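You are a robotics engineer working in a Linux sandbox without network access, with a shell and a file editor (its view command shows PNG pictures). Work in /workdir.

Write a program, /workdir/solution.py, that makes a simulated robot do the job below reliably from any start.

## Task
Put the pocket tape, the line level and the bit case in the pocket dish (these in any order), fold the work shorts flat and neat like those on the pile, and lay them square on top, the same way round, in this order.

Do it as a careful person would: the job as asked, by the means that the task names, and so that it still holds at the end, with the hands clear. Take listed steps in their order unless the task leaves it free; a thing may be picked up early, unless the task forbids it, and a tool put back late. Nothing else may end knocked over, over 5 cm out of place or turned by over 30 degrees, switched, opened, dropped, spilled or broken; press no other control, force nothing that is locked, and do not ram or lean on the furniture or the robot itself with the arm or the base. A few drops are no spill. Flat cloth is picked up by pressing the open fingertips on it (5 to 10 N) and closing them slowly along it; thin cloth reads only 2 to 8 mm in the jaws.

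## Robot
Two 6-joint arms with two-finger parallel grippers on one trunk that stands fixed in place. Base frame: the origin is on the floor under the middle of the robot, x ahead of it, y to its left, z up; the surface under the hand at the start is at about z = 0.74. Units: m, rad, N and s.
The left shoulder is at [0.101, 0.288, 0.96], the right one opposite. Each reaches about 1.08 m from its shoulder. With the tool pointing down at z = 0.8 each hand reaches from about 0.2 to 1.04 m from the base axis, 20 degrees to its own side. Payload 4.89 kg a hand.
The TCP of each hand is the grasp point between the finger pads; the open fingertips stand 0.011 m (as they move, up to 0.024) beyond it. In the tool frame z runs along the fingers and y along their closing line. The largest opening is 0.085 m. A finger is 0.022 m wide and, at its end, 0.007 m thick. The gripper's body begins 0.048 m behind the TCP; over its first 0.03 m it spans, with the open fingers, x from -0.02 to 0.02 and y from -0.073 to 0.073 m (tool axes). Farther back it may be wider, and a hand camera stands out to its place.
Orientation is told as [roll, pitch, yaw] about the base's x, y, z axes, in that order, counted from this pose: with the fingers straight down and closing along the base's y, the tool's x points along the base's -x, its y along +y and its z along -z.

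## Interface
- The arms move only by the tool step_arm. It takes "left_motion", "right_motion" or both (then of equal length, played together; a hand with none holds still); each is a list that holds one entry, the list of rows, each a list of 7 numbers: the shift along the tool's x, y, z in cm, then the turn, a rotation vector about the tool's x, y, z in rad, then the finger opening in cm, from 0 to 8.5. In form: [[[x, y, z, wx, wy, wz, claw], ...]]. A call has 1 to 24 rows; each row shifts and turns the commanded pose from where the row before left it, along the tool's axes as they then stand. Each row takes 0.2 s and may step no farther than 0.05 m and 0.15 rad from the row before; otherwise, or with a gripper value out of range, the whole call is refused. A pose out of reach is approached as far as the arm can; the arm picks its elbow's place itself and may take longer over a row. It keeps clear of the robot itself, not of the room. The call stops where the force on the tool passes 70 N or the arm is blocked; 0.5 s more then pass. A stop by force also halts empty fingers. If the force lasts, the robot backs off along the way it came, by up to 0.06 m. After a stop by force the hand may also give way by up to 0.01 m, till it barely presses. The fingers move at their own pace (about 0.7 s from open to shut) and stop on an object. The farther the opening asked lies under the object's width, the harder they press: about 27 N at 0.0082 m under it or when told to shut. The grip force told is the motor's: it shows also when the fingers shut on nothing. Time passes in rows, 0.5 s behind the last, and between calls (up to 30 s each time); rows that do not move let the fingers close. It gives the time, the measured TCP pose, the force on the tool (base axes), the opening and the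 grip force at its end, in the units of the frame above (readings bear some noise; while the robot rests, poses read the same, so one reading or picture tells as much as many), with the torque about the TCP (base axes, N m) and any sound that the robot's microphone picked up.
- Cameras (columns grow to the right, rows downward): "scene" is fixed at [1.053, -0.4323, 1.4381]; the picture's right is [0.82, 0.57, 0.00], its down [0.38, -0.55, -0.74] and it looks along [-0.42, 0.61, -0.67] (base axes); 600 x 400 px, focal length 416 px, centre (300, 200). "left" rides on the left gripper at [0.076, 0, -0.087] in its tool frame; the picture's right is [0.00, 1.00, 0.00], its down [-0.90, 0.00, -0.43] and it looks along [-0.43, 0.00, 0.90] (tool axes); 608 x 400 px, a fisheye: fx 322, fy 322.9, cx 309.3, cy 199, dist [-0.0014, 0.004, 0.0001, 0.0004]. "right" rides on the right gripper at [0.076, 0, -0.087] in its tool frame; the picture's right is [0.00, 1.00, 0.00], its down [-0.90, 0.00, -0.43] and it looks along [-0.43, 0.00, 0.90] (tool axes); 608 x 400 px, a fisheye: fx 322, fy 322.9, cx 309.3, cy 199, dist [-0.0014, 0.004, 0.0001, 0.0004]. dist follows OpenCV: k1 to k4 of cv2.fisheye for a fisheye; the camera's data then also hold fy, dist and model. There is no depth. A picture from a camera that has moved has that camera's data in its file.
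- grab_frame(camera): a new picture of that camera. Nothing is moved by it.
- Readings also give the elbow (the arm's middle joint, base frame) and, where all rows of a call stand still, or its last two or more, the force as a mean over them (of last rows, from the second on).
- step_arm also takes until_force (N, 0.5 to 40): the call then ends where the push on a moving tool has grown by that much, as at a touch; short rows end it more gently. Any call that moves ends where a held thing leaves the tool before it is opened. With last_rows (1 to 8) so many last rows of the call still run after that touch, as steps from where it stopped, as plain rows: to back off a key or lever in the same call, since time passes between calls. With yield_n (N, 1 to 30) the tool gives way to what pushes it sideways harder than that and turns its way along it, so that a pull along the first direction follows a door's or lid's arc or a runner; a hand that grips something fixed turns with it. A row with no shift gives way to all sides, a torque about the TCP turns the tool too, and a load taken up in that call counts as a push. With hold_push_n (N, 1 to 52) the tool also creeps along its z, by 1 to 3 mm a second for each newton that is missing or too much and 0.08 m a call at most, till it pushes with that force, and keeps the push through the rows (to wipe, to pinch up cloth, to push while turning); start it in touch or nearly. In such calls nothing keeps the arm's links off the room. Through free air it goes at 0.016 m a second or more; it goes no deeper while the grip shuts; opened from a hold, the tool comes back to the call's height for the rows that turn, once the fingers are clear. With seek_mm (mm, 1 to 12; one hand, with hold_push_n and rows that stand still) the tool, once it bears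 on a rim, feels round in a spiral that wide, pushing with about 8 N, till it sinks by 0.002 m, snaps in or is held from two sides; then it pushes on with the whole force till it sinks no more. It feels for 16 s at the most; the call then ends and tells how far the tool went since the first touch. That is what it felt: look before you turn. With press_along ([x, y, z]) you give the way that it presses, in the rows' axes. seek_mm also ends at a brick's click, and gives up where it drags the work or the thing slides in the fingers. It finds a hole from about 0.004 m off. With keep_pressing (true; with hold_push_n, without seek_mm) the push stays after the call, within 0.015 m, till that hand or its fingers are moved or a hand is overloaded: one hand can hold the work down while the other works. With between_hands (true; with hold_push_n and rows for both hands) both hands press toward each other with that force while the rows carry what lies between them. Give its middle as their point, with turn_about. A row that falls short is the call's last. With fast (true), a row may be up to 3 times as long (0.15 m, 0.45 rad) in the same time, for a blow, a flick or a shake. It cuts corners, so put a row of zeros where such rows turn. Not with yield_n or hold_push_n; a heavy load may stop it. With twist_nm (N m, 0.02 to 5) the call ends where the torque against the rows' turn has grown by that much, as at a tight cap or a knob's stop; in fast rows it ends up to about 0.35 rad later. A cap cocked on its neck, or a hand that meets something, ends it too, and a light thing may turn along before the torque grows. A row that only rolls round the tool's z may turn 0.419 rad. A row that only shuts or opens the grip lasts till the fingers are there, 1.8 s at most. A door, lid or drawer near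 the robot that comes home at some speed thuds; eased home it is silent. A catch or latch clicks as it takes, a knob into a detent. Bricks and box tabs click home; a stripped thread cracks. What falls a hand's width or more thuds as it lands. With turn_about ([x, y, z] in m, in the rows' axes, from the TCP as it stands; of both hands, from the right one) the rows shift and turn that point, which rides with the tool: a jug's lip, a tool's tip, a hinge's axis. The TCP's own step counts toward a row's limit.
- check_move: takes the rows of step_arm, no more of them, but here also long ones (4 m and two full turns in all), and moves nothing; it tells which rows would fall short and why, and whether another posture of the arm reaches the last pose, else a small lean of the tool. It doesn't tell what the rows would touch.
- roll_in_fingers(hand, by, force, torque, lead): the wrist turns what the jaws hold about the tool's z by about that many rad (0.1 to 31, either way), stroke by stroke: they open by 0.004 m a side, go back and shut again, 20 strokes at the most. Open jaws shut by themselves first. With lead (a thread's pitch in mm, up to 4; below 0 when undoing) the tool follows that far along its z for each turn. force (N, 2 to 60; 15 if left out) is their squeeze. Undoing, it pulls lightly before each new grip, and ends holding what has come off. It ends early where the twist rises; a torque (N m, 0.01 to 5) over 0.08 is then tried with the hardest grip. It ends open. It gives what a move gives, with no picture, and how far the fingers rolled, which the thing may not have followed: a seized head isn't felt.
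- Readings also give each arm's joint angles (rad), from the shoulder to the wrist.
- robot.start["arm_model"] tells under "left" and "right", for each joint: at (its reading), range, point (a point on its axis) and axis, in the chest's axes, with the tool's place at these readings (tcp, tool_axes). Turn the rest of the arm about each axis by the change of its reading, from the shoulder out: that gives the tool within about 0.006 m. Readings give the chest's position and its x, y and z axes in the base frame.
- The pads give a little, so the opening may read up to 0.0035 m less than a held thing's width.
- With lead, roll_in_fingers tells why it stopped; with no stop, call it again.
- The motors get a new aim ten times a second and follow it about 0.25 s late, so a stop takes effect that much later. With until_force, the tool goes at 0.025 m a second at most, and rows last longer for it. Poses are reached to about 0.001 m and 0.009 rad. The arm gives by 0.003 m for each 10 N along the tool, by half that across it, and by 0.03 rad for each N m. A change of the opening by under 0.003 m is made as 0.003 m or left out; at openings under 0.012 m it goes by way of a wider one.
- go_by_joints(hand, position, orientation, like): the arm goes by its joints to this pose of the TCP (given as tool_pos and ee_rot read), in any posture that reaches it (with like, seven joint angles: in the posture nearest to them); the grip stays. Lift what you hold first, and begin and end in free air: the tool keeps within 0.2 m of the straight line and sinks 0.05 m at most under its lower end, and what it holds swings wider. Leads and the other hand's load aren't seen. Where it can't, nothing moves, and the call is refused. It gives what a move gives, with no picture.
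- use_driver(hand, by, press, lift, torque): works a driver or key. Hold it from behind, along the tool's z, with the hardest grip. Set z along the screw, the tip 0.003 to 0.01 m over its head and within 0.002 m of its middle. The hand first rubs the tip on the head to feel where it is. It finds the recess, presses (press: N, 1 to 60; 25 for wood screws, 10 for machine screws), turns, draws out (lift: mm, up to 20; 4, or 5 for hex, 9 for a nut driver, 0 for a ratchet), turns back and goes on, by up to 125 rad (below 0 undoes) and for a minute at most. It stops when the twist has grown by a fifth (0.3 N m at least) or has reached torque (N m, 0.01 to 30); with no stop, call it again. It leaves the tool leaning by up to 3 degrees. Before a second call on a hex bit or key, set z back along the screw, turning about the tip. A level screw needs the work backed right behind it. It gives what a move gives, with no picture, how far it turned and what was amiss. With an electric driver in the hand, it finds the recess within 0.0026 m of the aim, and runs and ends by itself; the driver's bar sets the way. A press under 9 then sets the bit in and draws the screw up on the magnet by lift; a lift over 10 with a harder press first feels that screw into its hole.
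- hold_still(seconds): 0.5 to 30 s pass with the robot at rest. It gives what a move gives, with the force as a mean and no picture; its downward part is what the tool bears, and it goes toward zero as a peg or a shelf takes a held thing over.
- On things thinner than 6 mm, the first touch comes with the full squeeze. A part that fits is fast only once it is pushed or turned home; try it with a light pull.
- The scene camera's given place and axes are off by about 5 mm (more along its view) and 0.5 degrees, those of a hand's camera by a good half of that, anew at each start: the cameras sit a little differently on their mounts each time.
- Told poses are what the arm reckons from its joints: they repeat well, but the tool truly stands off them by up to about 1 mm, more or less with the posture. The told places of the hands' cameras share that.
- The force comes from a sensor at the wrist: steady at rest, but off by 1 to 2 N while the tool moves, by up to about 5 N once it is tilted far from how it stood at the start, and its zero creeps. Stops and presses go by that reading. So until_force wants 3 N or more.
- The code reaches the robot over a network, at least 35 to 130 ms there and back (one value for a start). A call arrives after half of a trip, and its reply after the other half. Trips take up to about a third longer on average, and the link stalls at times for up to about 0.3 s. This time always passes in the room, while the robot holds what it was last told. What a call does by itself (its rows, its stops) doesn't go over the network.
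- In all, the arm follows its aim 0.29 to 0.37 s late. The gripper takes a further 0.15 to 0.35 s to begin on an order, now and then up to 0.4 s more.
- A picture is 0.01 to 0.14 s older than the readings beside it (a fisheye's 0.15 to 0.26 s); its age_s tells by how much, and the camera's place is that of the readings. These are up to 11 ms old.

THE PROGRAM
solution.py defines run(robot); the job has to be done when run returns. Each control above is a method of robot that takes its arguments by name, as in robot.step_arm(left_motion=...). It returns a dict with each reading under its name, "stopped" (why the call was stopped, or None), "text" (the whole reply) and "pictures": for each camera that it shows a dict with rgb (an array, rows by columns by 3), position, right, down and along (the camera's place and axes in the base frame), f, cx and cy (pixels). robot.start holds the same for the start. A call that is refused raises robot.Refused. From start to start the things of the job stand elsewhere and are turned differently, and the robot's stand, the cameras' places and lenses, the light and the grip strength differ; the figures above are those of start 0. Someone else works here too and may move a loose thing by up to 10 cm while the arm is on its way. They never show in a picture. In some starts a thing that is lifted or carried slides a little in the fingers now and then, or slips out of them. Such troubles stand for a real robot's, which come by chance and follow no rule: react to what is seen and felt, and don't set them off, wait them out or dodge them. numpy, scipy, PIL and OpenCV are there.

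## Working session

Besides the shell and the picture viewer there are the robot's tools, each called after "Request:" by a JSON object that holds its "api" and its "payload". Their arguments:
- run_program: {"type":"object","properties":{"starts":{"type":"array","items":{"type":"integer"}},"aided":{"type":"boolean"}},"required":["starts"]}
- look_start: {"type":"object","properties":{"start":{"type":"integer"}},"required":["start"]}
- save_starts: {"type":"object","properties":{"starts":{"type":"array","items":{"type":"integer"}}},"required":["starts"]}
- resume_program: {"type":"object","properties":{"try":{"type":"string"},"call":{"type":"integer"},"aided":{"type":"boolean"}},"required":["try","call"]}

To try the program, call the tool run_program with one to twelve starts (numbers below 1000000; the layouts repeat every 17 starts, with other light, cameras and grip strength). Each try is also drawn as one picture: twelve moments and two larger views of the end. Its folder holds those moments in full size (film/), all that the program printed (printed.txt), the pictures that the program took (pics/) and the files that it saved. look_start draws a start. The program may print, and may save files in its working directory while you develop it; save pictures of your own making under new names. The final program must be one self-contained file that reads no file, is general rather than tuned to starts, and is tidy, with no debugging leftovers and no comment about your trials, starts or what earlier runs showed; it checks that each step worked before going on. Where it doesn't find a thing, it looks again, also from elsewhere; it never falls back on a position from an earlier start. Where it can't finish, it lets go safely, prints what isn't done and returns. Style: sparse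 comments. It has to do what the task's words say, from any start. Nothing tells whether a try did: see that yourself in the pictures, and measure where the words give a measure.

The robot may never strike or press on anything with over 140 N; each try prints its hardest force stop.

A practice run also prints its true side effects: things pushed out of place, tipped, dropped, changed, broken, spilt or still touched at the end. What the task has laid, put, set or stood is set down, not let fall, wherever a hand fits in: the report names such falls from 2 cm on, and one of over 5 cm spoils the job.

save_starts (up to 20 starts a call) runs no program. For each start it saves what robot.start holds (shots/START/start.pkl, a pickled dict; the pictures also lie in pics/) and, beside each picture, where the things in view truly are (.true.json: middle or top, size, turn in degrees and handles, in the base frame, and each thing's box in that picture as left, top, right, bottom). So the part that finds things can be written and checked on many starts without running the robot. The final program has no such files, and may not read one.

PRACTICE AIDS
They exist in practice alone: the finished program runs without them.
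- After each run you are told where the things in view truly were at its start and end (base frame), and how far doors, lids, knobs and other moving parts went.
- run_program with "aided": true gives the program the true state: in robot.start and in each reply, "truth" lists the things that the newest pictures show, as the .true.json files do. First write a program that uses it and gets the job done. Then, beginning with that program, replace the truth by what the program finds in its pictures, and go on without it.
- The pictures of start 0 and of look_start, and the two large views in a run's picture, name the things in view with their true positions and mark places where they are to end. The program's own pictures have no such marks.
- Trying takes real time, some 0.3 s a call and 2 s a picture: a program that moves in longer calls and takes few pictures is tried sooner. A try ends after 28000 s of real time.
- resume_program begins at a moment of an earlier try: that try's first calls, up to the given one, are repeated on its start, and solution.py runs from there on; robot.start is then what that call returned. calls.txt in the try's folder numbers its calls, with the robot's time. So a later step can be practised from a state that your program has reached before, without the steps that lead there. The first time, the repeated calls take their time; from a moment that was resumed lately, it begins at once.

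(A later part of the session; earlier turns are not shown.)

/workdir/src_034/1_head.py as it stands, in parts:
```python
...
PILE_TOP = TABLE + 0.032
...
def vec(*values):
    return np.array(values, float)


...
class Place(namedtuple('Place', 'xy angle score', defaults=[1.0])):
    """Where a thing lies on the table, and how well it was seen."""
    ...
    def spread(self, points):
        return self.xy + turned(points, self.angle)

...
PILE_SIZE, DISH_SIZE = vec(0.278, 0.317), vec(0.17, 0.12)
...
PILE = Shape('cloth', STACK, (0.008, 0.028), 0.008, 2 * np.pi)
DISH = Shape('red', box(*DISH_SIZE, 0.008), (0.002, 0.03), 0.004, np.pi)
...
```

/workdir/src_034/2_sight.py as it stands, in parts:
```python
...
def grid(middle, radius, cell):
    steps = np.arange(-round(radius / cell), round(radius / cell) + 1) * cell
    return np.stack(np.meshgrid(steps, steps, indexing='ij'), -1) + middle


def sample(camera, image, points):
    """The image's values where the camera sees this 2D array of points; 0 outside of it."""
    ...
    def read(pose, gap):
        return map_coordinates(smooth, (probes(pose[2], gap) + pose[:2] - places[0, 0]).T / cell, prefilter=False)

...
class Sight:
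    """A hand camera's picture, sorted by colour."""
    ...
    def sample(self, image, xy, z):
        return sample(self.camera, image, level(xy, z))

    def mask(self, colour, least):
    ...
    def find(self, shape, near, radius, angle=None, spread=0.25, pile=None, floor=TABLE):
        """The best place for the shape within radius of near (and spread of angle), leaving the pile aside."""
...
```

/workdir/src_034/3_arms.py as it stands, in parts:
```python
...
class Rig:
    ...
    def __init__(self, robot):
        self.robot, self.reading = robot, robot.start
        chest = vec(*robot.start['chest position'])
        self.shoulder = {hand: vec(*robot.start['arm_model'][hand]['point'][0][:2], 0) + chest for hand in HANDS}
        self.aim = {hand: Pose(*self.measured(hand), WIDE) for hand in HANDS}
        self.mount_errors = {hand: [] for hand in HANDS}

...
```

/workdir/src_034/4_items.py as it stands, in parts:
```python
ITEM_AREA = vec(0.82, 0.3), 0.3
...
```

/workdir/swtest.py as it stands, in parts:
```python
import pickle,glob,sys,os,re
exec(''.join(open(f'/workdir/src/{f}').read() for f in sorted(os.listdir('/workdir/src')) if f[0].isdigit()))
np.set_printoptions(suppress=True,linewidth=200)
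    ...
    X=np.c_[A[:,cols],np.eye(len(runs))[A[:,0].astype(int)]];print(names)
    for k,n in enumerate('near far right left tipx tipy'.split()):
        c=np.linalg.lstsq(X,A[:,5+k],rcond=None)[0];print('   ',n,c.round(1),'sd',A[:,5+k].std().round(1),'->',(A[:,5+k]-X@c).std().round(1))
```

Request:
{"api": "run_program", "payload": {"starts": [73,74,75,76,77,78,79,80,81,82,83,84]}}

```text
start 73: the program ran to its end; ended at 212 s after 106 calls; force stops 0; side effects: none; picture: runs/034_start73/film.png
truly, at the start (base frame, m): pocket tape middle [0.646, 0.201, 0.752], turned -77.0 degrees; dish top [0.82, 0.207, 0.744], turned -85.0 degrees; line level middle [0.649, 0.306, 0.749], turned -2.0 degrees; bit case middle [0.763, 0.323, 0.749], turned 147.0 degrees; work shorts middle [0.858, -0.19, 0.743], its own corners (two of the hem, then the upper outer ends) [[0.62, 0.127, 0.747], [0.62, -0.507, 0.746], [1.1, -0.388, 0.747], [1.099, 0.005, 0.751]], the middle of its top edge [1.1, -0.19, 0.742], 100% lying open; pocket dish middle [0.82, 0.207, 0.755], turned -85.0 degrees
truly, at the end (base frame, m): pocket tape middle [0.773, 0.204, 0.756], turned 5.0 degrees; dish top [0.82, 0.207, 0.744], turned -85.0 degrees; line level middle [0.815, 0.205, 0.753], turned -85.0 degrees; bit case middle [0.864, 0.212, 0.753], turned -175.0 degrees; work shorts middle [0.788, -0.705, 0.782], its own corners (two of the hem, then the upper outer ends) [[0.873, -0.872, 0.774], [0.862, -0.863, 0.773], [0.943, -0.748, 0.79], [0.951, -0.742, 0.776]], the middle of its top edge [0.933, -0.558, 0.786], 30% lying open; pocket dish middle [0.82, 0.207, 0.755], turned -85.0 degrees; folded shorts middle [0.807, -0.715, 0.764], turned -85.0 degrees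; folded shorts middle [0.814, -0.72, 0.748], turned -88.0 degrees
Once more with the bit case: the fingers missed it
Done.

start 74: the program ran to its end; ended at 202 s after 99 calls; force stops 0; side effects: none; picture: runs/034_start74/film.png
truly, at the start (base frame, m): pocket tape middle [0.858, 0.43, 0.752], turned -127.0 degrees; dish top [0.901, 0.25, 0.744], turned -83.0 degrees; line level middle [0.747, 0.335, 0.749], turned 70.0 degrees; bit case middle [0.624, 0.287, 0.749], turned 172.0 degrees; work shorts middle [0.858, -0.14, 0.743], its own corners (two of the hem, then the upper outer ends) [[0.62, 0.177, 0.747], [0.62, -0.457, 0.746], [1.1, -0.338, 0.747], [1.099, 0.055, 0.751]], the middle of its top edge [1.1, -0.14, 0.742], 100% lying open
truly, at the end (base frame, m): pocket tape middle [0.857, 0.247, 0.756], turned -173.0 degrees; dish top [0.901, 0.25, 0.744], turned -83.0 degrees; line level middle [0.903, 0.251, 0.753], turned 97.0 degrees; bit case middle [0.945, 0.258, 0.753], turned -173.0 degrees; work shorts middle [0.775, -0.638, 0.782], its own corners (two of the hem, then the upper outer ends) [[0.884, -0.793, 0.775], [0.874, -0.788, 0.773], [0.928, -0.683, 0.792], [0.923, -0.673, 0.777]], the middle of its top edge [0.905, -0.489, 0.787], 30% lying open; pocket dish middle [0.901, 0.25, 0.755], turned -83.0 degrees; folded shorts middle [0.798, -0.651, 0.764], turned -83.0 degrees; folded shorts middle [0.805, -0.655, 0.748], turned -85.0 degrees
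Done.

start 75: the program ran to its end; ended at 186 s after 95 calls; force stops 0; side effects: none; picture: runs/034_start75/film.png
truly, at the start (base frame, m): pocket tape middle [0.685, 0.25, 0.752], turned 74.0 degrees; dish top [0.893, 0.253, 0.744], turned -65.0 degrees; line level middle [0.724, 0.326, 0.749], turned -10.0 degrees; bit case middle [0.62, 0.162, 0.749], turned 69.0 degrees; work shorts middle [0.858, -0.19, 0.743], its own corners (two of the hem, then the upper outer ends) [[0.62, 0.127, 0.746], [0.62, -0.507, 0.746], [1.1, -0.388, 0.747], [1.099, 0.005, 0.75]], the middle of its top edge [1.1, -0.19, 0.742], 100% lying open; pocket dish middle [0.893, 0.253, 0.755], turned -65.0 degrees
truly, at the end (base frame, m): pocket tape middle [0.851, 0.233, 0.756], turned 26.0 degrees; dish top [0.893, 0.253, 0.744], turned -65.0 degrees; line level middle [0.892, 0.253, 0.753], turned -65.0 degrees; bit case middle [0.933, 0.273, 0.753], turned 25.0 degrees; work shorts middle [0.782, -0.702, 0.782], its own corners (two of the hem, then the upper outer ends) [[0.814, -0.882, 0.775], [0.799, -0.878, 0.773], [0.91, -0.797, 0.792], [0.914, -0.789, 0.777]], the middle of its top edge [0.96, -0.609, 0.784], 30% lying open; pocket dish middle [0.893, 0.253, 0.755], turned -65.0 degrees; folded shorts middle [0.801, -0.723, 0.764], turned -107.0 degrees; folded shorts middle [0.805, -0.729, 0.748], turned -109.0 degrees
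Done.

start 76: the program ran to its end; ended at 218 s after 115 calls; force stops 0; side effects: none; picture: runs/034_start76/film.png
truly, at the start (base frame, m): pocket tape middle [0.652, 0.387, 0.752], turned 39.0 degrees; dish top [0.959, 0.355, 0.744], turned -72.0 degrees; line level middle [0.772, 0.4, 0.749], turned -32.0 degrees; bit case middle [0.725, 0.302, 0.749], turned -115.0 degrees; work shorts middle [0.858, -0.09, 0.743], its own corners (two of the hem, then the upper outer ends) [[0.62, 0.227, 0.747], [0.62, -0.407, 0.746], [1.1, -0.288, 0.747], [1.099, 0.105, 0.751]], the middle of its top edge [1.1, -0.09, 0.742], 100% lying open
truly, at the end (base frame, m): pocket tape middle [0.914, 0.341, 0.756], turned 19.0 degrees; dish top [0.959, 0.355, 0.744], turned -72.0 degrees; line level middle [0.958, 0.353, 0.753], turned -72.0 degrees; bit case middle [1.001, 0.369, 0.753], turned -161.0 degrees; work shorts middle [0.753, -0.605, 0.782], its own corners (two of the hem, then the upper outer ends) [[0.873, -0.752, 0.781], [0.858, -0.754, 0.773], [0.911, -0.633, 0.792], [0.906, -0.624, 0.777]], the middle of its top edge [0.868, -0.443, 0.784], 30% lying open; folded shorts middle [0.773, -0.627, 0.764], turned -78.0 degrees; pocket dish middle [0.959, 0.355, 0.755], turned -72.0 degrees; folded shorts middle [0.781, -0.63, 0.748], turned -80.0 degrees
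Once more with the line level: stopped in row 2 (left hand): the held thing left the tool; the commanded pose is now the measured one
Once more with the bit case: the fingers missed it
Done.

start 77: the program ran to its end; ended at 198 s after 98 calls; force stops 0; side effects: none; picture: runs/034_start77/film.png
truly, at the start (base frame, m): pocket tape middle [0.74, 0.167, 0.752], turned 41.0 degrees; dish top [0.956, 0.234, 0.744], turned -89.0 degrees; line level middle [0.738, 0.287, 0.749], turned 111.0 degrees; bit case middle [0.639, 0.171, 0.749], turned -25.0 degrees; work shorts middle [0.858, -0.19, 0.743], its own corners (two of the hem, then the upper outer ends) [[0.62, 0.127, 0.747], [0.62, -0.507, 0.746], [1.1, -0.388, 0.747], [1.099, 0.005, 0.751]], the middle of its top edge [1.1, -0.19, 0.742], 100% lying open
truly, at the end (base frame, m): pocket tape middle [0.912, 0.232, 0.756], turned 2.0 degrees; dish top [0.956, 0.234, 0.744], turned -89.0 degrees; line level middle [0.959, 0.227, 0.753], turned 91.0 degrees; bit case middle [1.003, 0.234, 0.753], turned 1.0 degrees; work shorts middle [0.762, -0.657, 0.781], its own corners (two of the hem, then the upper outer ends) [[0.845, -0.831, 0.775], [0.83, -0.83, 0.773], [0.915, -0.709, 0.792], [0.91, -0.7, 0.776]], the middle of its top edge [0.908, -0.514, 0.783], 31% lying open; folded shorts middle [0.786, -0.676, 0.764], turned -87.0 degrees; pocket dish middle [0.956, 0.234, 0.755], turned -89.0 degrees; folded shorts middle [0.792, -0.68, 0.748], turned -90.0 degrees
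Done.

start 78: the program ran to its end; ended at 200 s after 95 calls; force stops 0; side effects: none; picture: runs/034_start78/film.png
truly, at the start (base frame, m): pocket tape middle [0.637, 0.377, 0.752], turned 68.0 degrees; dish top [0.849, 0.261, 0.744], turned -117.0 degrees; line level middle [0.624, 0.256, 0.749], turned 88.0 degrees; bit case middle [0.68, 0.188, 0.749], turned 18.0 degrees; work shorts middle [0.858, -0.19, 0.743], its own corners (two of the hem, then the upper outer ends) [[0.62, 0.127, 0.747], [0.62, -0.507, 0.746], [1.1, -0.388, 0.747], [1.099, 0.005, 0.751]], the middle of its top edge [1.1, -0.19, 0.742], 100% lying open; pocket dish middle [0.849, 0.261, 0.755], turned -117.0 degrees
truly, at the end (base frame, m): pocket tape middle [0.813, 0.283, 0.756], turned 153.0 degrees; dish top [0.849, 0.261, 0.744], turned -117.0 degrees; line level middle [0.851, 0.263, 0.753], turned 64.0 degrees; bit case middle [0.89, 0.243, 0.753], turned -26.0 degrees; work shorts middle [0.841, -0.665, 0.781], its own corners (two of the hem, then the upper outer ends) [[0.942, -0.823, 0.783], [0.915, -0.826, 0.773], [0.993, -0.715, 0.792], [0.994, -0.706, 0.779]], the middle of its top edge [0.979, -0.521, 0.782], 31% lying open; pocket dish middle [0.849, 0.261, 0.755], turned -117.0 degrees; folded shorts middle [0.86, -0.684, 0.764], turned -86.0 degrees; folded shorts middle [0.866, -0.689, 0.748], turned -89.0 degrees
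Done.

start 79: the program ran to its end; ended at 199 s after 104 calls; force stops 0; side effects: none; picture: runs/034_start79/film.png
truly, at the start (base frame, m): pocket tape middle [0.746, 0.377, 0.752], turned -140.0 degrees; dish top [0.941, 0.267, 0.744], turned -99.0 degrees; line level middle [0.775, 0.233, 0.749], turned 49.0 degrees; bit case middle [0.65, 0.294, 0.749], turned -127.0 degrees; work shorts middle [0.858, -0.14, 0.743], its own corners (two of the hem, then the upper outer ends) [[0.62, 0.177, 0.747], [0.62, -0.457, 0.746], [1.1, -0.338, 0.747], [1.099, 0.055, 0.751]], the middle of its top edge [1.1, -0.14, 0.742], 100% lying open
truly, at the end (base frame, m): pocket tape middle [0.897, 0.275, 0.756], turned 171.0 degrees; dish top [0.941, 0.267, 0.744], turned -99.0 degrees; line level middle [0.941, 0.268, 0.753], turned 81.0 degrees; bit case middle [0.984, 0.261, 0.753], turned 171.0 degrees; work shorts middle [0.836, -0.677, 0.781], its own corners (two of the hem, then the upper outer ends) [[0.937, -0.842, 0.775], [0.927, -0.842, 0.772], [0.996, -0.703, 0.792], [0.991, -0.694, 0.777]], the middle of its top edge [0.955, -0.512, 0.783], 31% lying open; pocket dish middle [0.941, 0.267, 0.755], turned -99.0 degrees; folded shorts middle [0.857, -0.689, 0.764], turned -80.0 degrees; folded shorts middle [0.864, -0.693, 0.748], turned -83.0 degrees
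Once more with the bit case: the fingers missed it
Done.

start 80: the program ran to its end; ended at 201 s after 104 calls; force stops 0; side effects: none; picture: runs/034_start80/film.png
truly, at the start (base frame, m): pocket tape middle [0.734, 0.175, 0.752], turned -62.0 degrees; dish top [0.922, 0.257, 0.744], turned -61.0 degrees; line level middle [0.689, 0.315, 0.749], turned -173.0 degrees; bit case middle [0.638, 0.182, 0.749], turned -81.0 degrees; work shorts middle [0.858, -0.19, 0.743], its own corners (two of the hem, then the upper outer ends) [[0.62, 0.127, 0.747], [0.62, -0.507, 0.746], [1.1, -0.388, 0.747], [1.099, 0.005, 0.751]], the middle of its top edge [1.1, -0.19, 0.742], 100% lying open
truly, at the end (base frame, m): pocket tape middle [0.879, 0.233, 0.756], turned 29.0 degrees; dish top [0.922, 0.257, 0.744], turned -61.0 degrees; line level middle [0.92, 0.256, 0.753], turned 119.0 degrees; bit case middle [0.961, 0.278, 0.753], turned -151.0 degrees; work shorts middle [0.841, -0.723, 0.782], its own corners (two of the hem, then the upper outer ends) [[0.919, -0.899, 0.773], [0.899, -0.896, 0.77], [0.986, -0.789, 0.792], [0.983, -0.781, 0.776]], the middle of its top edge [0.996, -0.599, 0.781], 31% lying open; pocket dish middle [0.922, 0.257, 0.755], turned -61.0 degrees; folded shorts middle [0.851, -0.738, 0.764], turned -94.0 degrees; folded shorts middle [0.857, -0.743, 0.748], turned -96.0 degrees
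Once more with the bit case: the fingers missed it
Done.

start 81: the program ran to its end; ended at 191 s after 97 calls; force stops 0; side effects: none; picture: runs/034_start81/film.png
truly, at the start (base frame, m): pocket tape middle [0.655, 0.27, 0.752], turned 96.0 degrees; dish top [0.955, 0.235, 0.744], turned -88.0 degrees; line level middle [0.759, 0.2, 0.749], turned 79.0 degrees; bit case middle [0.645, 0.193, 0.749], turned -97.0 degrees; work shorts middle [0.858, -0.19, 0.743], its own corners (two of the hem, then the upper outer ends) [[0.62, 0.127, 0.747], [0.62, -0.507, 0.746], [1.1, -0.388, 0.747], [1.099, 0.005, 0.751]], the middle of its top edge [1.1, -0.19, 0.742], 100% lying open
truly, at the end (base frame, m): pocket tape middle [0.911, 0.236, 0.756], turned 93.0 degrees; dish top [0.955, 0.235, 0.744], turned -88.0 degrees; line level middle [0.957, 0.243, 0.753], turned 93.0 degrees; bit case middle [1.0, 0.24, 0.753], turned -178.0 degrees; work shorts middle [0.733, -0.679, 0.782], its own corners (two of the hem, then the upper outer ends) [[0.815, -0.851, 0.772], [0.792, -0.851, 0.773], [0.88, -0.743, 0.793], [0.878, -0.736, 0.777]], the middle of its top edge [0.886, -0.55, 0.784], 30% lying open; folded shorts middle [0.746, -0.696, 0.764], turned -91.0 degrees; pocket dish middle [0.955, 0.235, 0.755], turned -88.0 degrees; folded shorts middle [0.752, -0.701, 0.748], turned -93.0 degrees
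Done.

start 82: the program ran to its end; ended at 195 s after 95 calls; force stops 0; side effects: none; picture: runs/034_start82/film.png
truly, at the start (base frame, m): pocket tape middle [0.763, 0.296, 0.752], turned -51.0 degrees; dish top [0.934, 0.203, 0.744], turned -108.0 degrees; line level middle [0.685, 0.175, 0.749], turned 93.0 degrees; bit case middle [0.626, 0.264, 0.749], turned -116.0 degrees; work shorts middle [0.858, -0.19, 0.743], its own corners (two of the hem, then the upper outer ends) [[0.62, 0.127, 0.747], [0.62, -0.507, 0.746], [1.1, -0.388, 0.747], [1.099, 0.005, 0.751]], the middle of its top edge [1.1, -0.19, 0.742], 100% lying open
truly, at the end (base frame, m): pocket tape middle [0.896, 0.215, 0.756], turned -18.0 degrees; dish top [0.934, 0.203, 0.744], turned -108.0 degrees; line level middle [0.938, 0.201, 0.753], turned 71.0 degrees; bit case middle [0.979, 0.187, 0.753], turned 162.0 degrees; work shorts middle [0.774, -0.719, 0.782], its own corners (two of the hem, then the upper outer ends) [[0.908, -0.864, 0.772], [0.886, -0.857, 0.773], [0.926, -0.73, 0.79], [0.932, -0.729, 0.777]], the middle of its top edge [0.878, -0.546, 0.78], 31% lying open; folded shorts middle [0.792, -0.733, 0.764], turned -71.0 degrees; pocket dish middle [0.934, 0.203, 0.755], turned -108.0 degrees; folded shorts middle [0.799, -0.736, 0.748], turned -74.0 degrees
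Done.

start 83: the program ran to its end; ended at 197 s after 95 calls; force stops 0; side effects: none; picture: runs/034_start83/film.png
truly, at the start (base frame, m): pocket tape middle [0.696, 0.203, 0.752], turned -114.0 degrees; dish top [0.899, 0.247, 0.744], turned -121.0 degrees; line level middle [0.71, 0.309, 0.749], turned 131.0 degrees; bit case middle [0.618, 0.192, 0.749], turned -32.0 degrees; work shorts middle [0.858, -0.19, 0.743], its own corners (two of the hem, then the upper outer ends) [[0.62, 0.127, 0.747], [0.62, -0.507, 0.746], [1.1, -0.388, 0.747], [1.099, 0.005, 0.751]], the middle of its top edge [1.1, -0.19, 0.742], 100% lying open
truly, at the end (base frame, m): pocket tape middle [0.856, 0.269, 0.756], turned -31.0 degrees; dish top [0.899, 0.247, 0.744], turned -121.0 degrees; line level middle [0.893, 0.242, 0.753], turned 60.0 degrees; bit case middle [0.936, 0.222, 0.753], turned -31.0 degrees; work shorts middle [0.74, -0.709, 0.782], its own corners (two of the hem, then the upper outer ends) [[0.825, -0.875, 0.774], [0.808, -0.864, 0.773], [0.892, -0.762, 0.792], [0.891, -0.756, 0.779]], the middle of its top edge [0.883, -0.568, 0.78], 30% lying open; pocket dish middle [0.899, 0.247, 0.755], turned -121.0 degrees; folded shorts middle [0.757, -0.722, 0.764], turned -87.0 degrees; folded shorts middle [0.763, -0.727, 0.748], turned -90.0 degrees
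Done.

start 84: the program ran to its end; ended at 192 s after 96 calls; force stops 0; side effects: none; picture: runs/034_start84/film.png
truly, at the start (base frame, m): pocket tape middle [0.769, 0.348, 0.752], turned -106.0 degrees; dish top [0.917, 0.314, 0.744], turned -102.0 degrees; line level middle [0.727, 0.458, 0.749], turned 155.0 degrees; bit case middle [0.641, 0.368, 0.749], turned -15.0 degrees; work shorts middle [0.858, -0.09, 0.743], its own corners (two of the hem, then the upper outer ends) [[0.62, 0.227, 0.747], [0.62, -0.407, 0.746], [1.1, -0.288, 0.747], [1.099, 0.105, 0.751]], the middle of its top edge [1.1, -0.09, 0.742], 100% lying open
truly, at the end (base frame, m): pocket tape middle [0.873, 0.322, 0.756], turned 167.0 degrees; dish top [0.917, 0.314, 0.744], turned -102.0 degrees; line level middle [0.916, 0.313, 0.753], turned 77.0 degrees; bit case middle [0.96, 0.302, 0.753], turned -13.0 degrees; work shorts middle [0.789, -0.579, 0.781], its own corners (two of the hem, then the upper outer ends) [[0.816, -0.771, 0.774], [0.806, -0.763, 0.773], [0.92, -0.673, 0.792], [0.919, -0.662, 0.776]], the middle of its top edge [0.968, -0.485, 0.788], 31% lying open; pocket dish middle [0.917, 0.314, 0.755], turned -102.0 degrees; folded shorts middle [0.805, -0.6, 0.764], turned -105.0 degrees; folded shorts middle [0.81, -0.606, 0.748], turned -107.0 degrees
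Done.
```

```bash
cd /workdir
cat > final_check.py <<'E'
"end pictures of a plain run against the true pile places"
import json,glob,sys,os,re
exec(''.join(open(f'/workdir/src/{f}').read() for f in sorted(os.listdir('/workdir/src')) if f[0].isdigit()))
PILES={5:(.807,-.715,-85),6:(.798,-.651,-83),7:(.801,-.723,-107),8:(.773,-.627,-78),9:(.786,-.676,-87),10:(.86,-.684,-86),11:(.857,-.689,-80),12:(.851,-.738,-94),13:(.746,-.696,-91),14:(.792,-.733,-71),15:(.757,-.722,-87),16:(.805,-.6,-105),0:(.823,-.639,-96),1:(.754,-.674,-91),2:(.839,-.717,-85),3:(.759,-.669,-81),4:(.867,-.666,-88)}
def load(p):
    c={k:(np.array(v) if isinstance(v,list) else v) for k,v in json.load(open(p[:-3]+'json')).items()};c['rgb']=cv2.imread(p)[:,:,::-1].copy()
    x=np.array([.0]);Rm=np.c_[vec(0,1,0),vec(-.903,0,-.43),vec(-.43,0,.903)];axes=np.c_[c['right'],c['down'],c['along']]@Rm.T
    return c
ims=[];dishes=[];A=[]
for d in sorted(sum((glob.glob(f'runs/{a}_*') for a in sys.argv[1].split(',')),[]),key=lambda d:int(re.findall(r'\d+',d)[1])):
    n=int(re.findall(r'\d+',d)[1]);x,y,a=PILES[n%17];T=Place(vec(x,y),np.radians(a+90))
    C=[load(p) for p in sorted(glob.glob(d+'/pics/*_right.png'))];last=C[-1]
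    before=[c for c in C[:-1] if np.linalg.norm(c['position']-last['position'])<.012]
    P=Sight(before[-1]).find(PILE,T.xy,.05,T.angle);s=Sight(last)
    local=grid((0,0),.22,.001);m=s.sample(s.mask('cloth',.13),P.spread(local),PILE_TOP+.008)>.5
    _,parts=cv2.connectedComponents(binary_opening(m,np.ones((5,5))).astype(np.uint8));q=local[parts==parts[220,220]]
    e=(np.r_[-q.min(0),q.max(0)][[0,2,1,3]]-np.repeat(PILE_SIZE/2,2))*1e3;A.append(e)
    print(n,'pile seen off by',((P.xy-T.xy)*1e3).round(),'near far right left',e.round().astype(int),'size',round(e[0]+e[1]),round(e[2]+e[3]))
    g=grid((0,0),.2,.0015)[::-1,::-1];im=np.ascontiguousarray(s.sample(last['rgb'],P.spread(g),.782).astype(np.uint8)[:,:,::-1])
    cv2.rectangle(im,(133-106,133-93),(133+106,133+93),(255,0,0),1);cv2.putText(im,str(n),(3,14),0,.5,(0,0,255),1);ims.append(im)
    L=[c for c in map(load,sorted(glob.glob(d+'/pics/*_left.png'))[1:]) if c['position'][1]>.09 and c['position'][2]>1.1 and abs(c['right'][1])>.99][-1]
    s=Sight(L);D=s.find(DISH,*ITEM_AREA);g=grid((0,0),.1,.1/133)[::-1,::-1]
    dishes.append(np.ascontiguousarray(s.sample(L['rgb'],D.spread(g),.76).astype(np.uint8)[50:-50,:,::-1]))
A=np.array(A);print('mean',A.mean(0).round(1),'sd',A.std(0).round(1),'max',A.max(0).round(),'min',A.min(0).round())
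T=[np.vstack([a,b]) for a,b in zip(ims,dishes)]
while len(T)%6: T.append(T[0]*0)
cv2.imwrite('v/a.png',np.vstack([np.hstack(T[i:i+6]) for i in range(0,len(T),6)]))
E
python3 final_check.py 034
```

```text
73 pile seen off by [-1. -0.] near far right left [ 1  3  1 -2] size 4 -1
74 pile seen off by [-3. -2.] near far right left [  2 -11 -12  -5] size -9 -16
75 pile seen off by [-3. -0.] near far right left [ 11  -9 -13   3] size 2 -10
76 pile seen off by [-4.  3.] near far right left [ -4  -3 -14   7] size -7 -8
77 pile seen off by [-2. -1.] near far right left [ 5 -6 -4  6] size -1 2
78 pile seen off by [ 0. -1.] near far right left [  3  -2 -12   2] size 1 -10
79 pile seen off by [-2.  0.] near far right left [-1  3  4  3] size 2 6
80 pile seen off by [ 7. -2.] near far right left [ 1  2 -2 -1] size 3 -2
81 pile seen off by [-0. -1.] near far right left [-3  0 -8  1] size -3 -7
82 pile seen off by [-2.  2.] near far right left [-4 -1 -4 -3] size -5 -6
83 pile seen off by [-1. -1.] near far right left [ 0  0 -5 -4] size 0 -8
84 pile seen off by [-1.  5.] near far right left [ 5 -5 -2  4] size 0 2
mean [ 1.3 -2.4 -5.7  0.8] sd [4.1 4.4 5.5 3.3] max [11.  3.  4.  7.] min [ -4. -11. -14.  -5.]
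```

View /workdir/v/a.png

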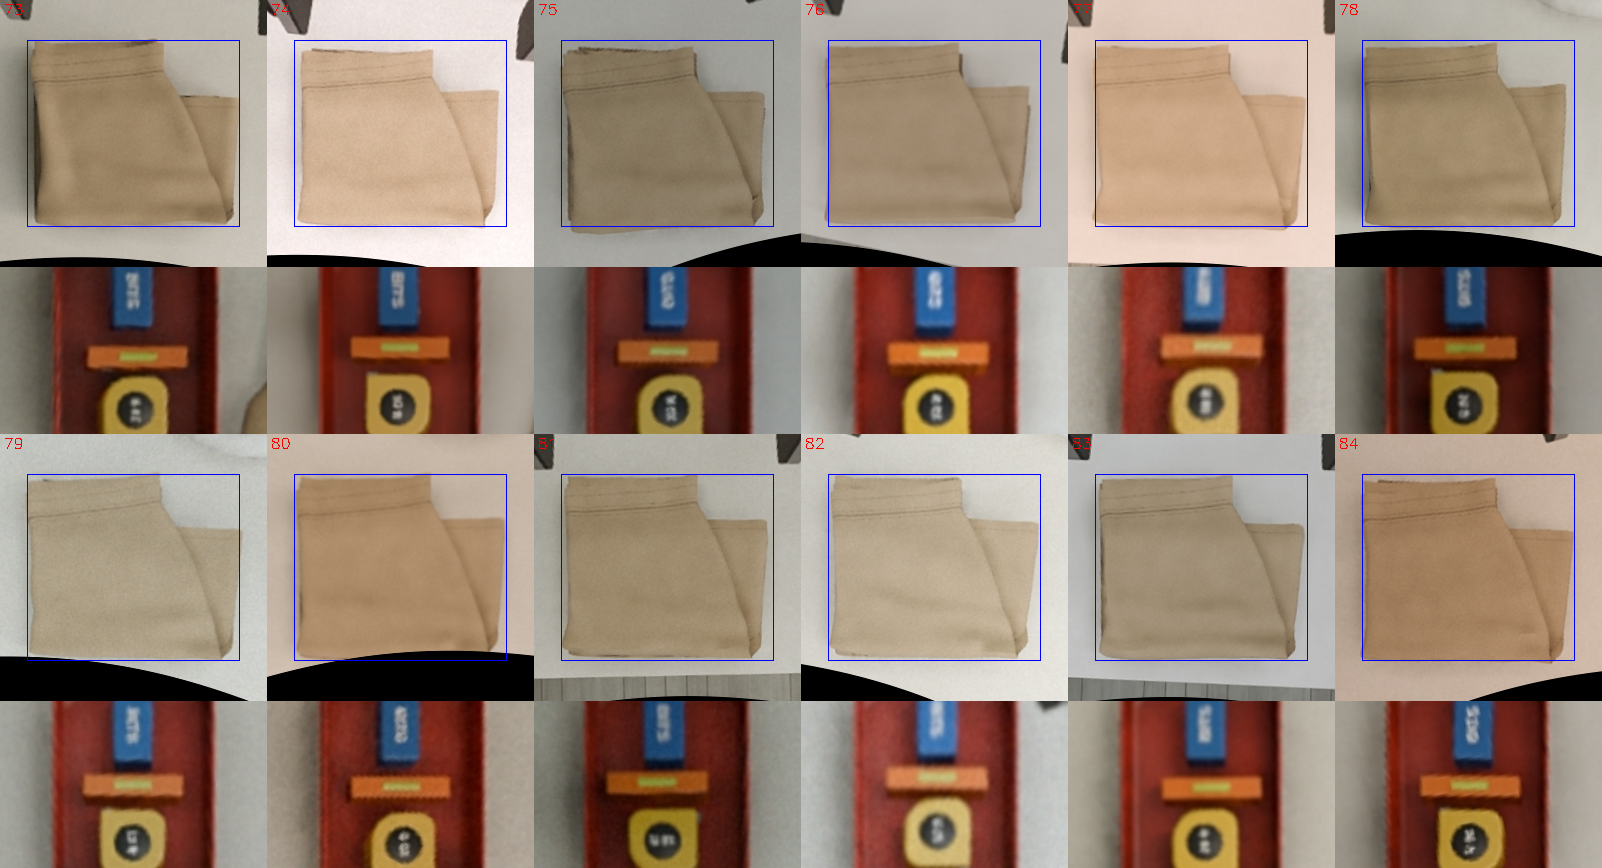

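View /workdir/runs/034_start76/film.png

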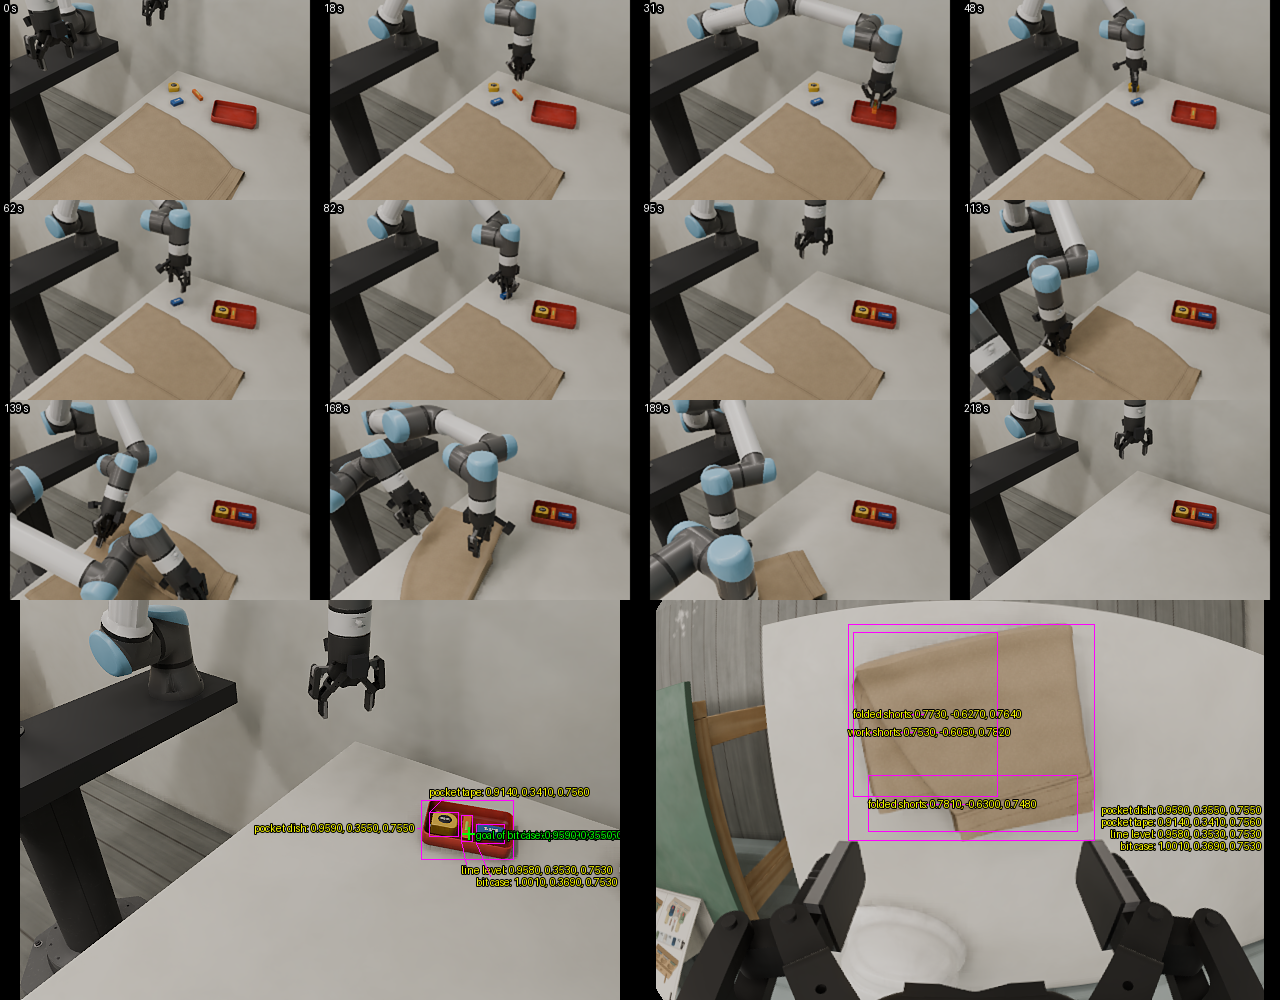

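Request:
{"api": "run_program", "payload": {"starts": [1042,85,86,87,88,89,90,91,92,93,94,95]}}

```text
start 1042: the program ran to its end; ended at 184 s after 95 calls; force stops 0; side effects: none; picture: runs/035_start1042/film.png
truly, at the start (base frame, m): pocket tape middle [0.646, 0.201, 0.752], turned -77.0 degrees; dish top [0.82, 0.207, 0.744], turned -85.0 degrees; line level middle [0.649, 0.306, 0.749], turned -2.0 degrees; bit case middle [0.763, 0.323, 0.749], turned 147.0 degrees; work shorts middle [0.858, -0.19, 0.743], its own corners (two of the hem, then the upper outer ends) [[0.62, 0.127, 0.747], [0.62, -0.507, 0.746], [1.1, -0.388, 0.747], [1.099, 0.005, 0.751]], the middle of its top edge [1.1, -0.19, 0.742], 100% lying open; pocket dish middle [0.82, 0.207, 0.755], turned -85.0 degrees
truly, at the end (base frame, m): pocket tape middle [0.774, 0.203, 0.756], turned 5.0 degrees; dish top [0.82, 0.207, 0.744], turned -85.0 degrees; line level middle [0.822, 0.207, 0.753], turned -85.0 degrees; bit case middle [0.866, 0.211, 0.753], turned -175.0 degrees; work shorts middle [0.79, -0.698, 0.782], its own corners (two of the hem, then the upper outer ends) [[0.877, -0.871, 0.776], [0.87, -0.859, 0.773], [0.944, -0.749, 0.791], [0.94, -0.73, 0.775]], the middle of its top edge [0.931, -0.554, 0.79], 31% lying open; pocket dish middle [0.82, 0.207, 0.755], turned -85.0 degrees; folded shorts middle [0.807, -0.715, 0.764], turned -85.0 degrees; folded shorts middle [0.814, -0.72, 0.748], turned -88.0 degrees
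Done.

start 85: the program ran to its end; ended at 191 s after 95 calls; force stops 0; side effects: none; picture: runs/035_start85/film.png
truly, at the start (base frame, m): pocket tape middle [0.872, 0.373, 0.752], turned 145.0 degrees; dish top [0.898, 0.254, 0.744], turned -89.0 degrees; line level middle [0.706, 0.353, 0.749], turned 51.0 degrees; bit case middle [0.671, 0.241, 0.749], turned 122.0 degrees; work shorts middle [0.858, -0.14, 0.743], its own corners (two of the hem, then the upper outer ends) [[0.62, 0.177, 0.747], [0.62, -0.457, 0.746], [1.1, -0.338, 0.747], [1.099, 0.055, 0.751]], the middle of its top edge [1.1, -0.14, 0.742], 100% lying open
truly, at the end (base frame, m): pocket tape middle [0.854, 0.252, 0.756], turned 90.0 degrees; dish top [0.898, 0.254, 0.744], turned -89.0 degrees; line level middle [0.899, 0.256, 0.753], turned 92.0 degrees; bit case middle [0.946, 0.256, 0.753], turned -179.0 degrees; work shorts middle [0.81, -0.618, 0.782], its own corners (two of the hem, then the upper outer ends) [[0.881, -0.795, 0.786], [0.862, -0.79, 0.773], [0.951, -0.692, 0.792], [0.949, -0.681, 0.776]], the middle of its top edge [0.971, -0.498, 0.783], 30% lying open; pocket dish middle [0.898, 0.254, 0.755], turned -89.0 degrees; folded shorts middle [0.823, -0.639, 0.764], turned -96.0 degrees; folded shorts middle [0.829, -0.645, 0.748], turned -99.0 degrees
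Done.

start 86: the program ran to its end; ended at 189 s after 95 calls; force stops 0; side effects: none; picture: runs/035_start86/film.png
truly, at the start (base frame, m): pocket tape middle [0.722, 0.221, 0.752], turned 10.0 degrees; dish top [0.869, 0.304, 0.744], turned -72.0 degrees; line level middle [0.711, 0.303, 0.749], turned -30.0 degrees; bit case middle [0.737, 0.435, 0.749], turned 79.0 degrees; work shorts middle [0.858, -0.14, 0.743], its own corners (two of the hem, then the upper outer ends) [[0.62, 0.177, 0.747], [0.62, -0.457, 0.746], [1.1, -0.338, 0.747], [1.099, 0.055, 0.751]], the middle of its top edge [1.1, -0.14, 0.742], 100% lying open; pocket dish middle [0.869, 0.304, 0.755], turned -72.0 degrees
truly, at the end (base frame, m): pocket tape middle [0.828, 0.29, 0.756], turned -72.0 degrees; dish top [0.869, 0.304, 0.744], turned -72.0 degrees; line level middle [0.87, 0.303, 0.753], turned -72.0 degrees; bit case middle [0.914, 0.317, 0.753], turned 18.0 degrees; work shorts middle [0.741, -0.663, 0.782], its own corners (two of the hem, then the upper outer ends) [[0.813, -0.843, 0.773], [0.801, -0.836, 0.772], [0.893, -0.725, 0.789], [0.889, -0.707, 0.774]], the middle of its top edge [0.892, -0.531, 0.787], 30% lying open; pocket dish middle [0.869, 0.304, 0.755], turned -72.0 degrees; folded shorts middle [0.754, -0.674, 0.764], turned -91.0 degrees; folded shorts middle [0.761, -0.679, 0.748], turned -93.0 degrees
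Done.

start 87: the program ran to its end; ended at 196 s after 98 calls; force stops 0; side effects: none; picture: runs/035_start87/film.png
truly, at the start (base frame, m): pocket tape middle [0.727, 0.221, 0.752], turned -175.0 degrees; dish top [0.964, 0.249, 0.744], turned -121.0 degrees; line level middle [0.748, 0.31, 0.749], turned -113.0 degrees; bit case middle [0.657, 0.338, 0.749], turned -178.0 degrees; work shorts middle [0.858, -0.19, 0.743], its own corners (two of the hem, then the upper outer ends) [[0.62, 0.127, 0.747], [0.62, -0.507, 0.746], [1.1, -0.388, 0.747], [1.099, 0.005, 0.751]], the middle of its top edge [1.1, -0.19, 0.742], 100% lying open
truly, at the end (base frame, m): pocket tape middle [0.927, 0.271, 0.756], turned -121.0 degrees; dish top [0.964, 0.249, 0.744], turned -121.0 degrees; line level middle [0.967, 0.246, 0.753], turned -121.0 degrees; bit case middle [1.004, 0.223, 0.753], turned 148.0 degrees; work shorts middle [0.815, -0.696, 0.782], its own corners (two of the hem, then the upper outer ends) [[0.92, -0.856, 0.774], [0.899, -0.855, 0.773], [0.969, -0.742, 0.792], [0.965, -0.733, 0.776]], the middle of its top edge [0.951, -0.548, 0.783], 31% lying open; folded shorts middle [0.839, -0.717, 0.764], turned -85.0 degrees; pocket dish middle [0.964, 0.249, 0.755], turned -121.0 degrees; folded shorts middle [0.846, -0.722, 0.748], turned -87.0 degrees
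Done.

start 88: the program ran to its end; ended at 193 s after 98 calls; force stops 0; side effects: none; picture: runs/035_start88/film.png
truly, at the start (base frame, m): pocket tape middle [0.657, 0.228, 0.752], turned 57.0 degrees; dish top [0.887, 0.253, 0.744], turned -76.0 degrees; line level middle [0.899, 0.398, 0.749], turned -8.0 degrees; bit case middle [0.681, 0.333, 0.749], turned -89.0 degrees; work shorts middle [0.858, -0.14, 0.743], its own corners (two of the hem, then the upper outer ends) [[0.62, 0.177, 0.747], [0.62, -0.457, 0.746], [1.1, -0.338, 0.747], [1.099, 0.055, 0.751]], the middle of its top edge [1.1, -0.14, 0.742], 100% lying open; pocket dish middle [0.887, 0.253, 0.755], turned -76.0 degrees
truly, at the end (base frame, m): pocket tape middle [0.843, 0.241, 0.756], turned 14.0 degrees; dish top [0.887, 0.253, 0.744], turned -76.0 degrees; line level middle [0.887, 0.254, 0.753], turned -75.0 degrees; bit case middle [0.931, 0.264, 0.753], turned -166.0 degrees; work shorts middle [0.741, -0.659, 0.782], its own corners (two of the hem, then the upper outer ends) [[0.841, -0.81, 0.784], [0.823, -0.793, 0.773], [0.899, -0.695, 0.794], [0.896, -0.687, 0.777]], the middle of its top edge [0.868, -0.504, 0.781], 30% lying open; pocket dish middle [0.887, 0.253, 0.755], turned -76.0 degrees; folded shorts middle [0.759, -0.669, 0.764], turned -80.0 degrees; folded shorts middle [0.767, -0.673, 0.748], turned -83.0 degrees
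Done.

start 89: the program ran to its end; ended at 192 s after 101 calls; force stops 0; side effects: none; picture: runs/035_start89/film.png
truly, at the start (base frame, m): pocket tape middle [0.755, 0.159, 0.752], turned -57.0 degrees; dish top [0.953, 0.234, 0.744], turned -118.0 degrees; line level middle [0.739, 0.356, 0.749], turned -77.0 degrees; bit case middle [0.649, 0.212, 0.749], turned -86.0 degrees; work shorts middle [0.858, -0.19, 0.743], its own corners (two of the hem, then the upper outer ends) [[0.62, 0.127, 0.747], [0.62, -0.507, 0.746], [1.1, -0.388, 0.747], [1.099, 0.005, 0.751]], the middle of its top edge [1.1, -0.19, 0.742], 100% lying open
truly, at the end (base frame, m): pocket tape middle [0.914, 0.255, 0.756], turned -28.0 degrees; dish top [0.953, 0.234, 0.744], turned -118.0 degrees; line level middle [0.954, 0.232, 0.753], turned -118.0 degrees; bit case middle [0.994, 0.211, 0.753], turned -28.0 degrees; work shorts middle [0.848, -0.652, 0.781], its own corners (two of the hem, then the upper outer ends) [[0.931, -0.818, 0.772], [0.915, -0.807, 0.773], [1.001, -0.706, 0.787], [1.01, -0.687, 0.775]], the middle of its top edge [0.991, -0.514, 0.796], 30% lying open; folded shorts middle [0.867, -0.666, 0.764], turned -88.0 degrees; pocket dish middle [0.953, 0.234, 0.755], turned -118.0 degrees; folded shorts middle [0.874, -0.671, 0.748], turned -91.0 degrees
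Done.

start 90: the program ran to its end; ended at 192 s after 95 calls; force stops 0; side effects: none; picture: runs/035_start90/film.png
truly, at the start (base frame, m): pocket tape middle [0.646, 0.201, 0.752], turned -77.0 degrees; dish top [0.82, 0.207, 0.744], turned -85.0 degrees; line level middle [0.649, 0.306, 0.749], turned -2.0 degrees; bit case middle [0.763, 0.323, 0.749], turned 147.0 degrees; work shorts middle [0.858, -0.19, 0.743], its own corners (two of the hem, then the upper outer ends) [[0.62, 0.127, 0.747], [0.62, -0.507, 0.746], [1.1, -0.388, 0.747], [1.099, 0.005, 0.751]], the middle of its top edge [1.1, -0.19, 0.742], 100% lying open; pocket dish middle [0.82, 0.207, 0.755], turned -85.0 degrees
truly, at the end (base frame, m): pocket tape middle [0.775, 0.202, 0.756], turned 5.0 degrees; dish top [0.82, 0.207, 0.744], turned -85.0 degrees; line level middle [0.818, 0.207, 0.753], turned -85.0 degrees; bit case middle [0.865, 0.21, 0.753], turned -175.0 degrees; work shorts middle [0.791, -0.699, 0.781], its own corners (two of the hem, then the upper outer ends) [[0.88, -0.869, 0.774], [0.868, -0.862, 0.773], [0.944, -0.752, 0.789], [0.943, -0.731, 0.775]], the middle of its top edge [0.934, -0.562, 0.795], 31% lying open; pocket dish middle [0.82, 0.207, 0.755], turned -85.0 degrees; folded shorts middle [0.807, -0.715, 0.764], turned -85.0 degrees; folded shorts middle [0.814, -0.72, 0.748], turned -88.0 degrees
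Done.

start 91: the program ran to its end; ended at 195 s after 95 calls; force stops 0; side effects: none; picture: runs/035_start91/film.png
truly, at the start (base frame, m): pocket tape middle [0.858, 0.43, 0.752], turned -127.0 degrees; dish top [0.901, 0.25, 0.744], turned -83.0 degrees; line level middle [0.747, 0.335, 0.749], turned 70.0 degrees; bit case middle [0.624, 0.287, 0.749], turned 172.0 degrees; work shorts middle [0.858, -0.14, 0.743], its own corners (two of the hem, then the upper outer ends) [[0.62, 0.177, 0.747], [0.62, -0.457, 0.746], [1.1, -0.338, 0.747], [1.099, 0.055, 0.751]], the middle of its top edge [1.1, -0.14, 0.742], 100% lying open
truly, at the end (base frame, m): pocket tape middle [0.859, 0.245, 0.756], turned -173.0 degrees; dish top [0.901, 0.25, 0.744], turned -83.0 degrees; line level middle [0.901, 0.252, 0.753], turned 96.0 degrees; bit case middle [0.947, 0.256, 0.753], turned -174.0 degrees; work shorts middle [0.78, -0.637, 0.781], its own corners (two of the hem, then the upper outer ends) [[0.873, -0.808, 0.776], [0.863, -0.802, 0.773], [0.937, -0.682, 0.791], [0.93, -0.662, 0.775]], the middle of its top edge [0.917, -0.489, 0.788], 31% lying open; pocket dish middle [0.901, 0.25, 0.755], turned -83.0 degrees; folded shorts middle [0.798, -0.651, 0.764], turned -83.0 degrees; folded shorts middle [0.805, -0.655, 0.748], turned -85.0 degrees
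Done.

start 92: the program ran to its end; ended at 183 s after 95 calls; force stops 0; side effects: none; picture: runs/035_start92/film.png
truly, at the start (base frame, m): pocket tape middle [0.685, 0.25, 0.752], turned 74.0 degrees; dish top [0.893, 0.253, 0.744], turned -65.0 degrees; line level middle [0.724, 0.326, 0.749], turned -10.0 degrees; bit case middle [0.62, 0.162, 0.749], turned 69.0 degrees; work shorts middle [0.858, -0.19, 0.743], its own corners (two of the hem, then the upper outer ends) [[0.62, 0.127, 0.746], [0.62, -0.507, 0.746], [1.1, -0.388, 0.747], [1.099, 0.005, 0.75]], the middle of its top edge [1.1, -0.19, 0.742], 100% lying open; pocket dish middle [0.893, 0.253, 0.755], turned -65.0 degrees
truly, at the end (base frame, m): pocket tape middle [0.849, 0.233, 0.756], turned 26.0 degrees; dish top [0.893, 0.253, 0.744], turned -65.0 degrees; line level middle [0.892, 0.252, 0.753], turned -65.0 degrees; bit case middle [0.933, 0.274, 0.753], turned 25.0 degrees; work shorts middle [0.784, -0.704, 0.782], its own corners (two of the hem, then the upper outer ends) [[0.823, -0.889, 0.773], [0.809, -0.871, 0.773], [0.913, -0.803, 0.79], [0.914, -0.787, 0.774]], the middle of its top edge [0.961, -0.614, 0.788], 30% lying open; pocket dish middle [0.893, 0.253, 0.755], turned -65.0 degrees; folded shorts middle [0.801, -0.723, 0.764], turned -107.0 degrees; folded shorts middle [0.805, -0.729, 0.748], turned -109.0 degrees
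Done.

start 93: the program ran to its end; ended at 190 s after 96 calls; force stops 0; side effects: none; picture: runs/035_start93/film.png
truly, at the start (base frame, m): pocket tape middle [0.652, 0.387, 0.752], turned 39.0 degrees; dish top [0.959, 0.355, 0.744], turned -72.0 degrees; line level middle [0.772, 0.4, 0.749], turned -32.0 degrees; bit case middle [0.725, 0.302, 0.749], turned -115.0 degrees; work shorts middle [0.858, -0.09, 0.743], its own corners (two of the hem, then the upper outer ends) [[0.62, 0.227, 0.747], [0.62, -0.407, 0.746], [1.1, -0.288, 0.747], [1.099, 0.105, 0.751]], the middle of its top edge [1.1, -0.09, 0.742], 100% lying open
truly, at the end (base frame, m): pocket tape middle [0.915, 0.344, 0.756], turned 18.0 degrees; dish top [0.959, 0.355, 0.744], turned -72.0 degrees; line level middle [0.959, 0.355, 0.753], turned -72.0 degrees; bit case middle [1.002, 0.372, 0.753], turned -162.0 degrees; work shorts middle [0.757, -0.614, 0.781], its own corners (two of the hem, then the upper outer ends) [[0.873, -0.764, 0.771], [0.852, -0.772, 0.773], [0.915, -0.634, 0.795], [0.913, -0.628, 0.777]], the middle of its top edge [0.873, -0.447, 0.784], 31% lying open; folded shorts middle [0.773, -0.627, 0.764], turned -78.0 degrees; pocket dish middle [0.959, 0.355, 0.755], turned -72.0 degrees; folded shorts middle [0.781, -0.63, 0.748], turned -80.0 degrees
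Done.

start 94: the program ran to its end; ended at 196 s after 95 calls; force stops 0; side effects: none; picture: runs/035_start94/film.png
truly, at the start (base frame, m): pocket tape middle [0.74, 0.167, 0.752], turned 41.0 degrees; dish top [0.956, 0.234, 0.744], turned -89.0 degrees; line level middle [0.738, 0.287, 0.749], turned 111.0 degrees; bit case middle [0.639, 0.171, 0.749], turned -25.0 degrees; work shorts middle [0.858, -0.19, 0.743], its own corners (two of the hem, then the upper outer ends) [[0.62, 0.127, 0.747], [0.62, -0.507, 0.746], [1.1, -0.388, 0.747], [1.099, 0.005, 0.751]], the middle of its top edge [1.1, -0.19, 0.742], 100% lying open
truly, at the end (base frame, m): pocket tape middle [0.907, 0.234, 0.756], turned 91.0 degrees; dish top [0.956, 0.234, 0.744], turned -89.0 degrees; line level middle [0.952, 0.236, 0.753], turned 92.0 degrees; bit case middle [0.998, 0.239, 0.753], turned 2.0 degrees; work shorts middle [0.767, -0.66, 0.782], its own corners (two of the hem, then the upper outer ends) [[0.866, -0.821, 0.774], [0.847, -0.82, 0.773], [0.919, -0.712, 0.792], [0.914, -0.701, 0.775]], the middle of its top edge [0.906, -0.518, 0.786], 30% lying open; folded shorts middle [0.786, -0.676, 0.764], turned -87.0 degrees; pocket dish middle [0.956, 0.234, 0.755], turned -89.0 degrees; folded shorts middle [0.792, -0.68, 0.748], turned -90.0 degrees
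Done.

start 95: the program ran to its end; ended at 207 s after 104 calls; force stops 0; side effects: none; picture: runs/035_start95/film.png
truly, at the start (base frame, m): pocket tape middle [0.637, 0.377, 0.752], turned 68.0 degrees; dish top [0.849, 0.261, 0.744], turned -117.0 degrees; line level middle [0.624, 0.256, 0.749], turned 88.0 degrees; bit case middle [0.68, 0.188, 0.749], turned 18.0 degrees; work shorts middle [0.858, -0.19, 0.743], its own corners (two of the hem, then the upper outer ends) [[0.62, 0.127, 0.747], [0.62, -0.507, 0.746], [1.1, -0.388, 0.747], [1.099, 0.005, 0.751]], the middle of its top edge [1.1, -0.19, 0.742], 100% lying open; pocket dish middle [0.849, 0.261, 0.755], turned -117.0 degrees
truly, at the end (base frame, m): pocket tape middle [0.809, 0.28, 0.756], turned 153.0 degrees; dish top [0.849, 0.261, 0.744], turned -117.0 degrees; line level middle [0.847, 0.261, 0.753], turned 62.0 degrees; bit case middle [0.888, 0.24, 0.753], turned -27.0 degrees; work shorts middle [0.838, -0.669, 0.782], its own corners (two of the hem, then the upper outer ends) [[0.925, -0.842, 0.779], [0.915, -0.835, 0.773], [0.993, -0.718, 0.792], [0.986, -0.709, 0.776]], the middle of its top edge [0.979, -0.523, 0.782], 30% lying open; pocket dish middle [0.849, 0.261, 0.755], turned -117.0 degrees; folded shorts middle [0.859, -0.684, 0.764], turned -86.0 degrees; folded shorts middle [0.866, -0.689, 0.748], turned -89.0 degrees
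Once more with the line level: the fingers missed it
Done.
```

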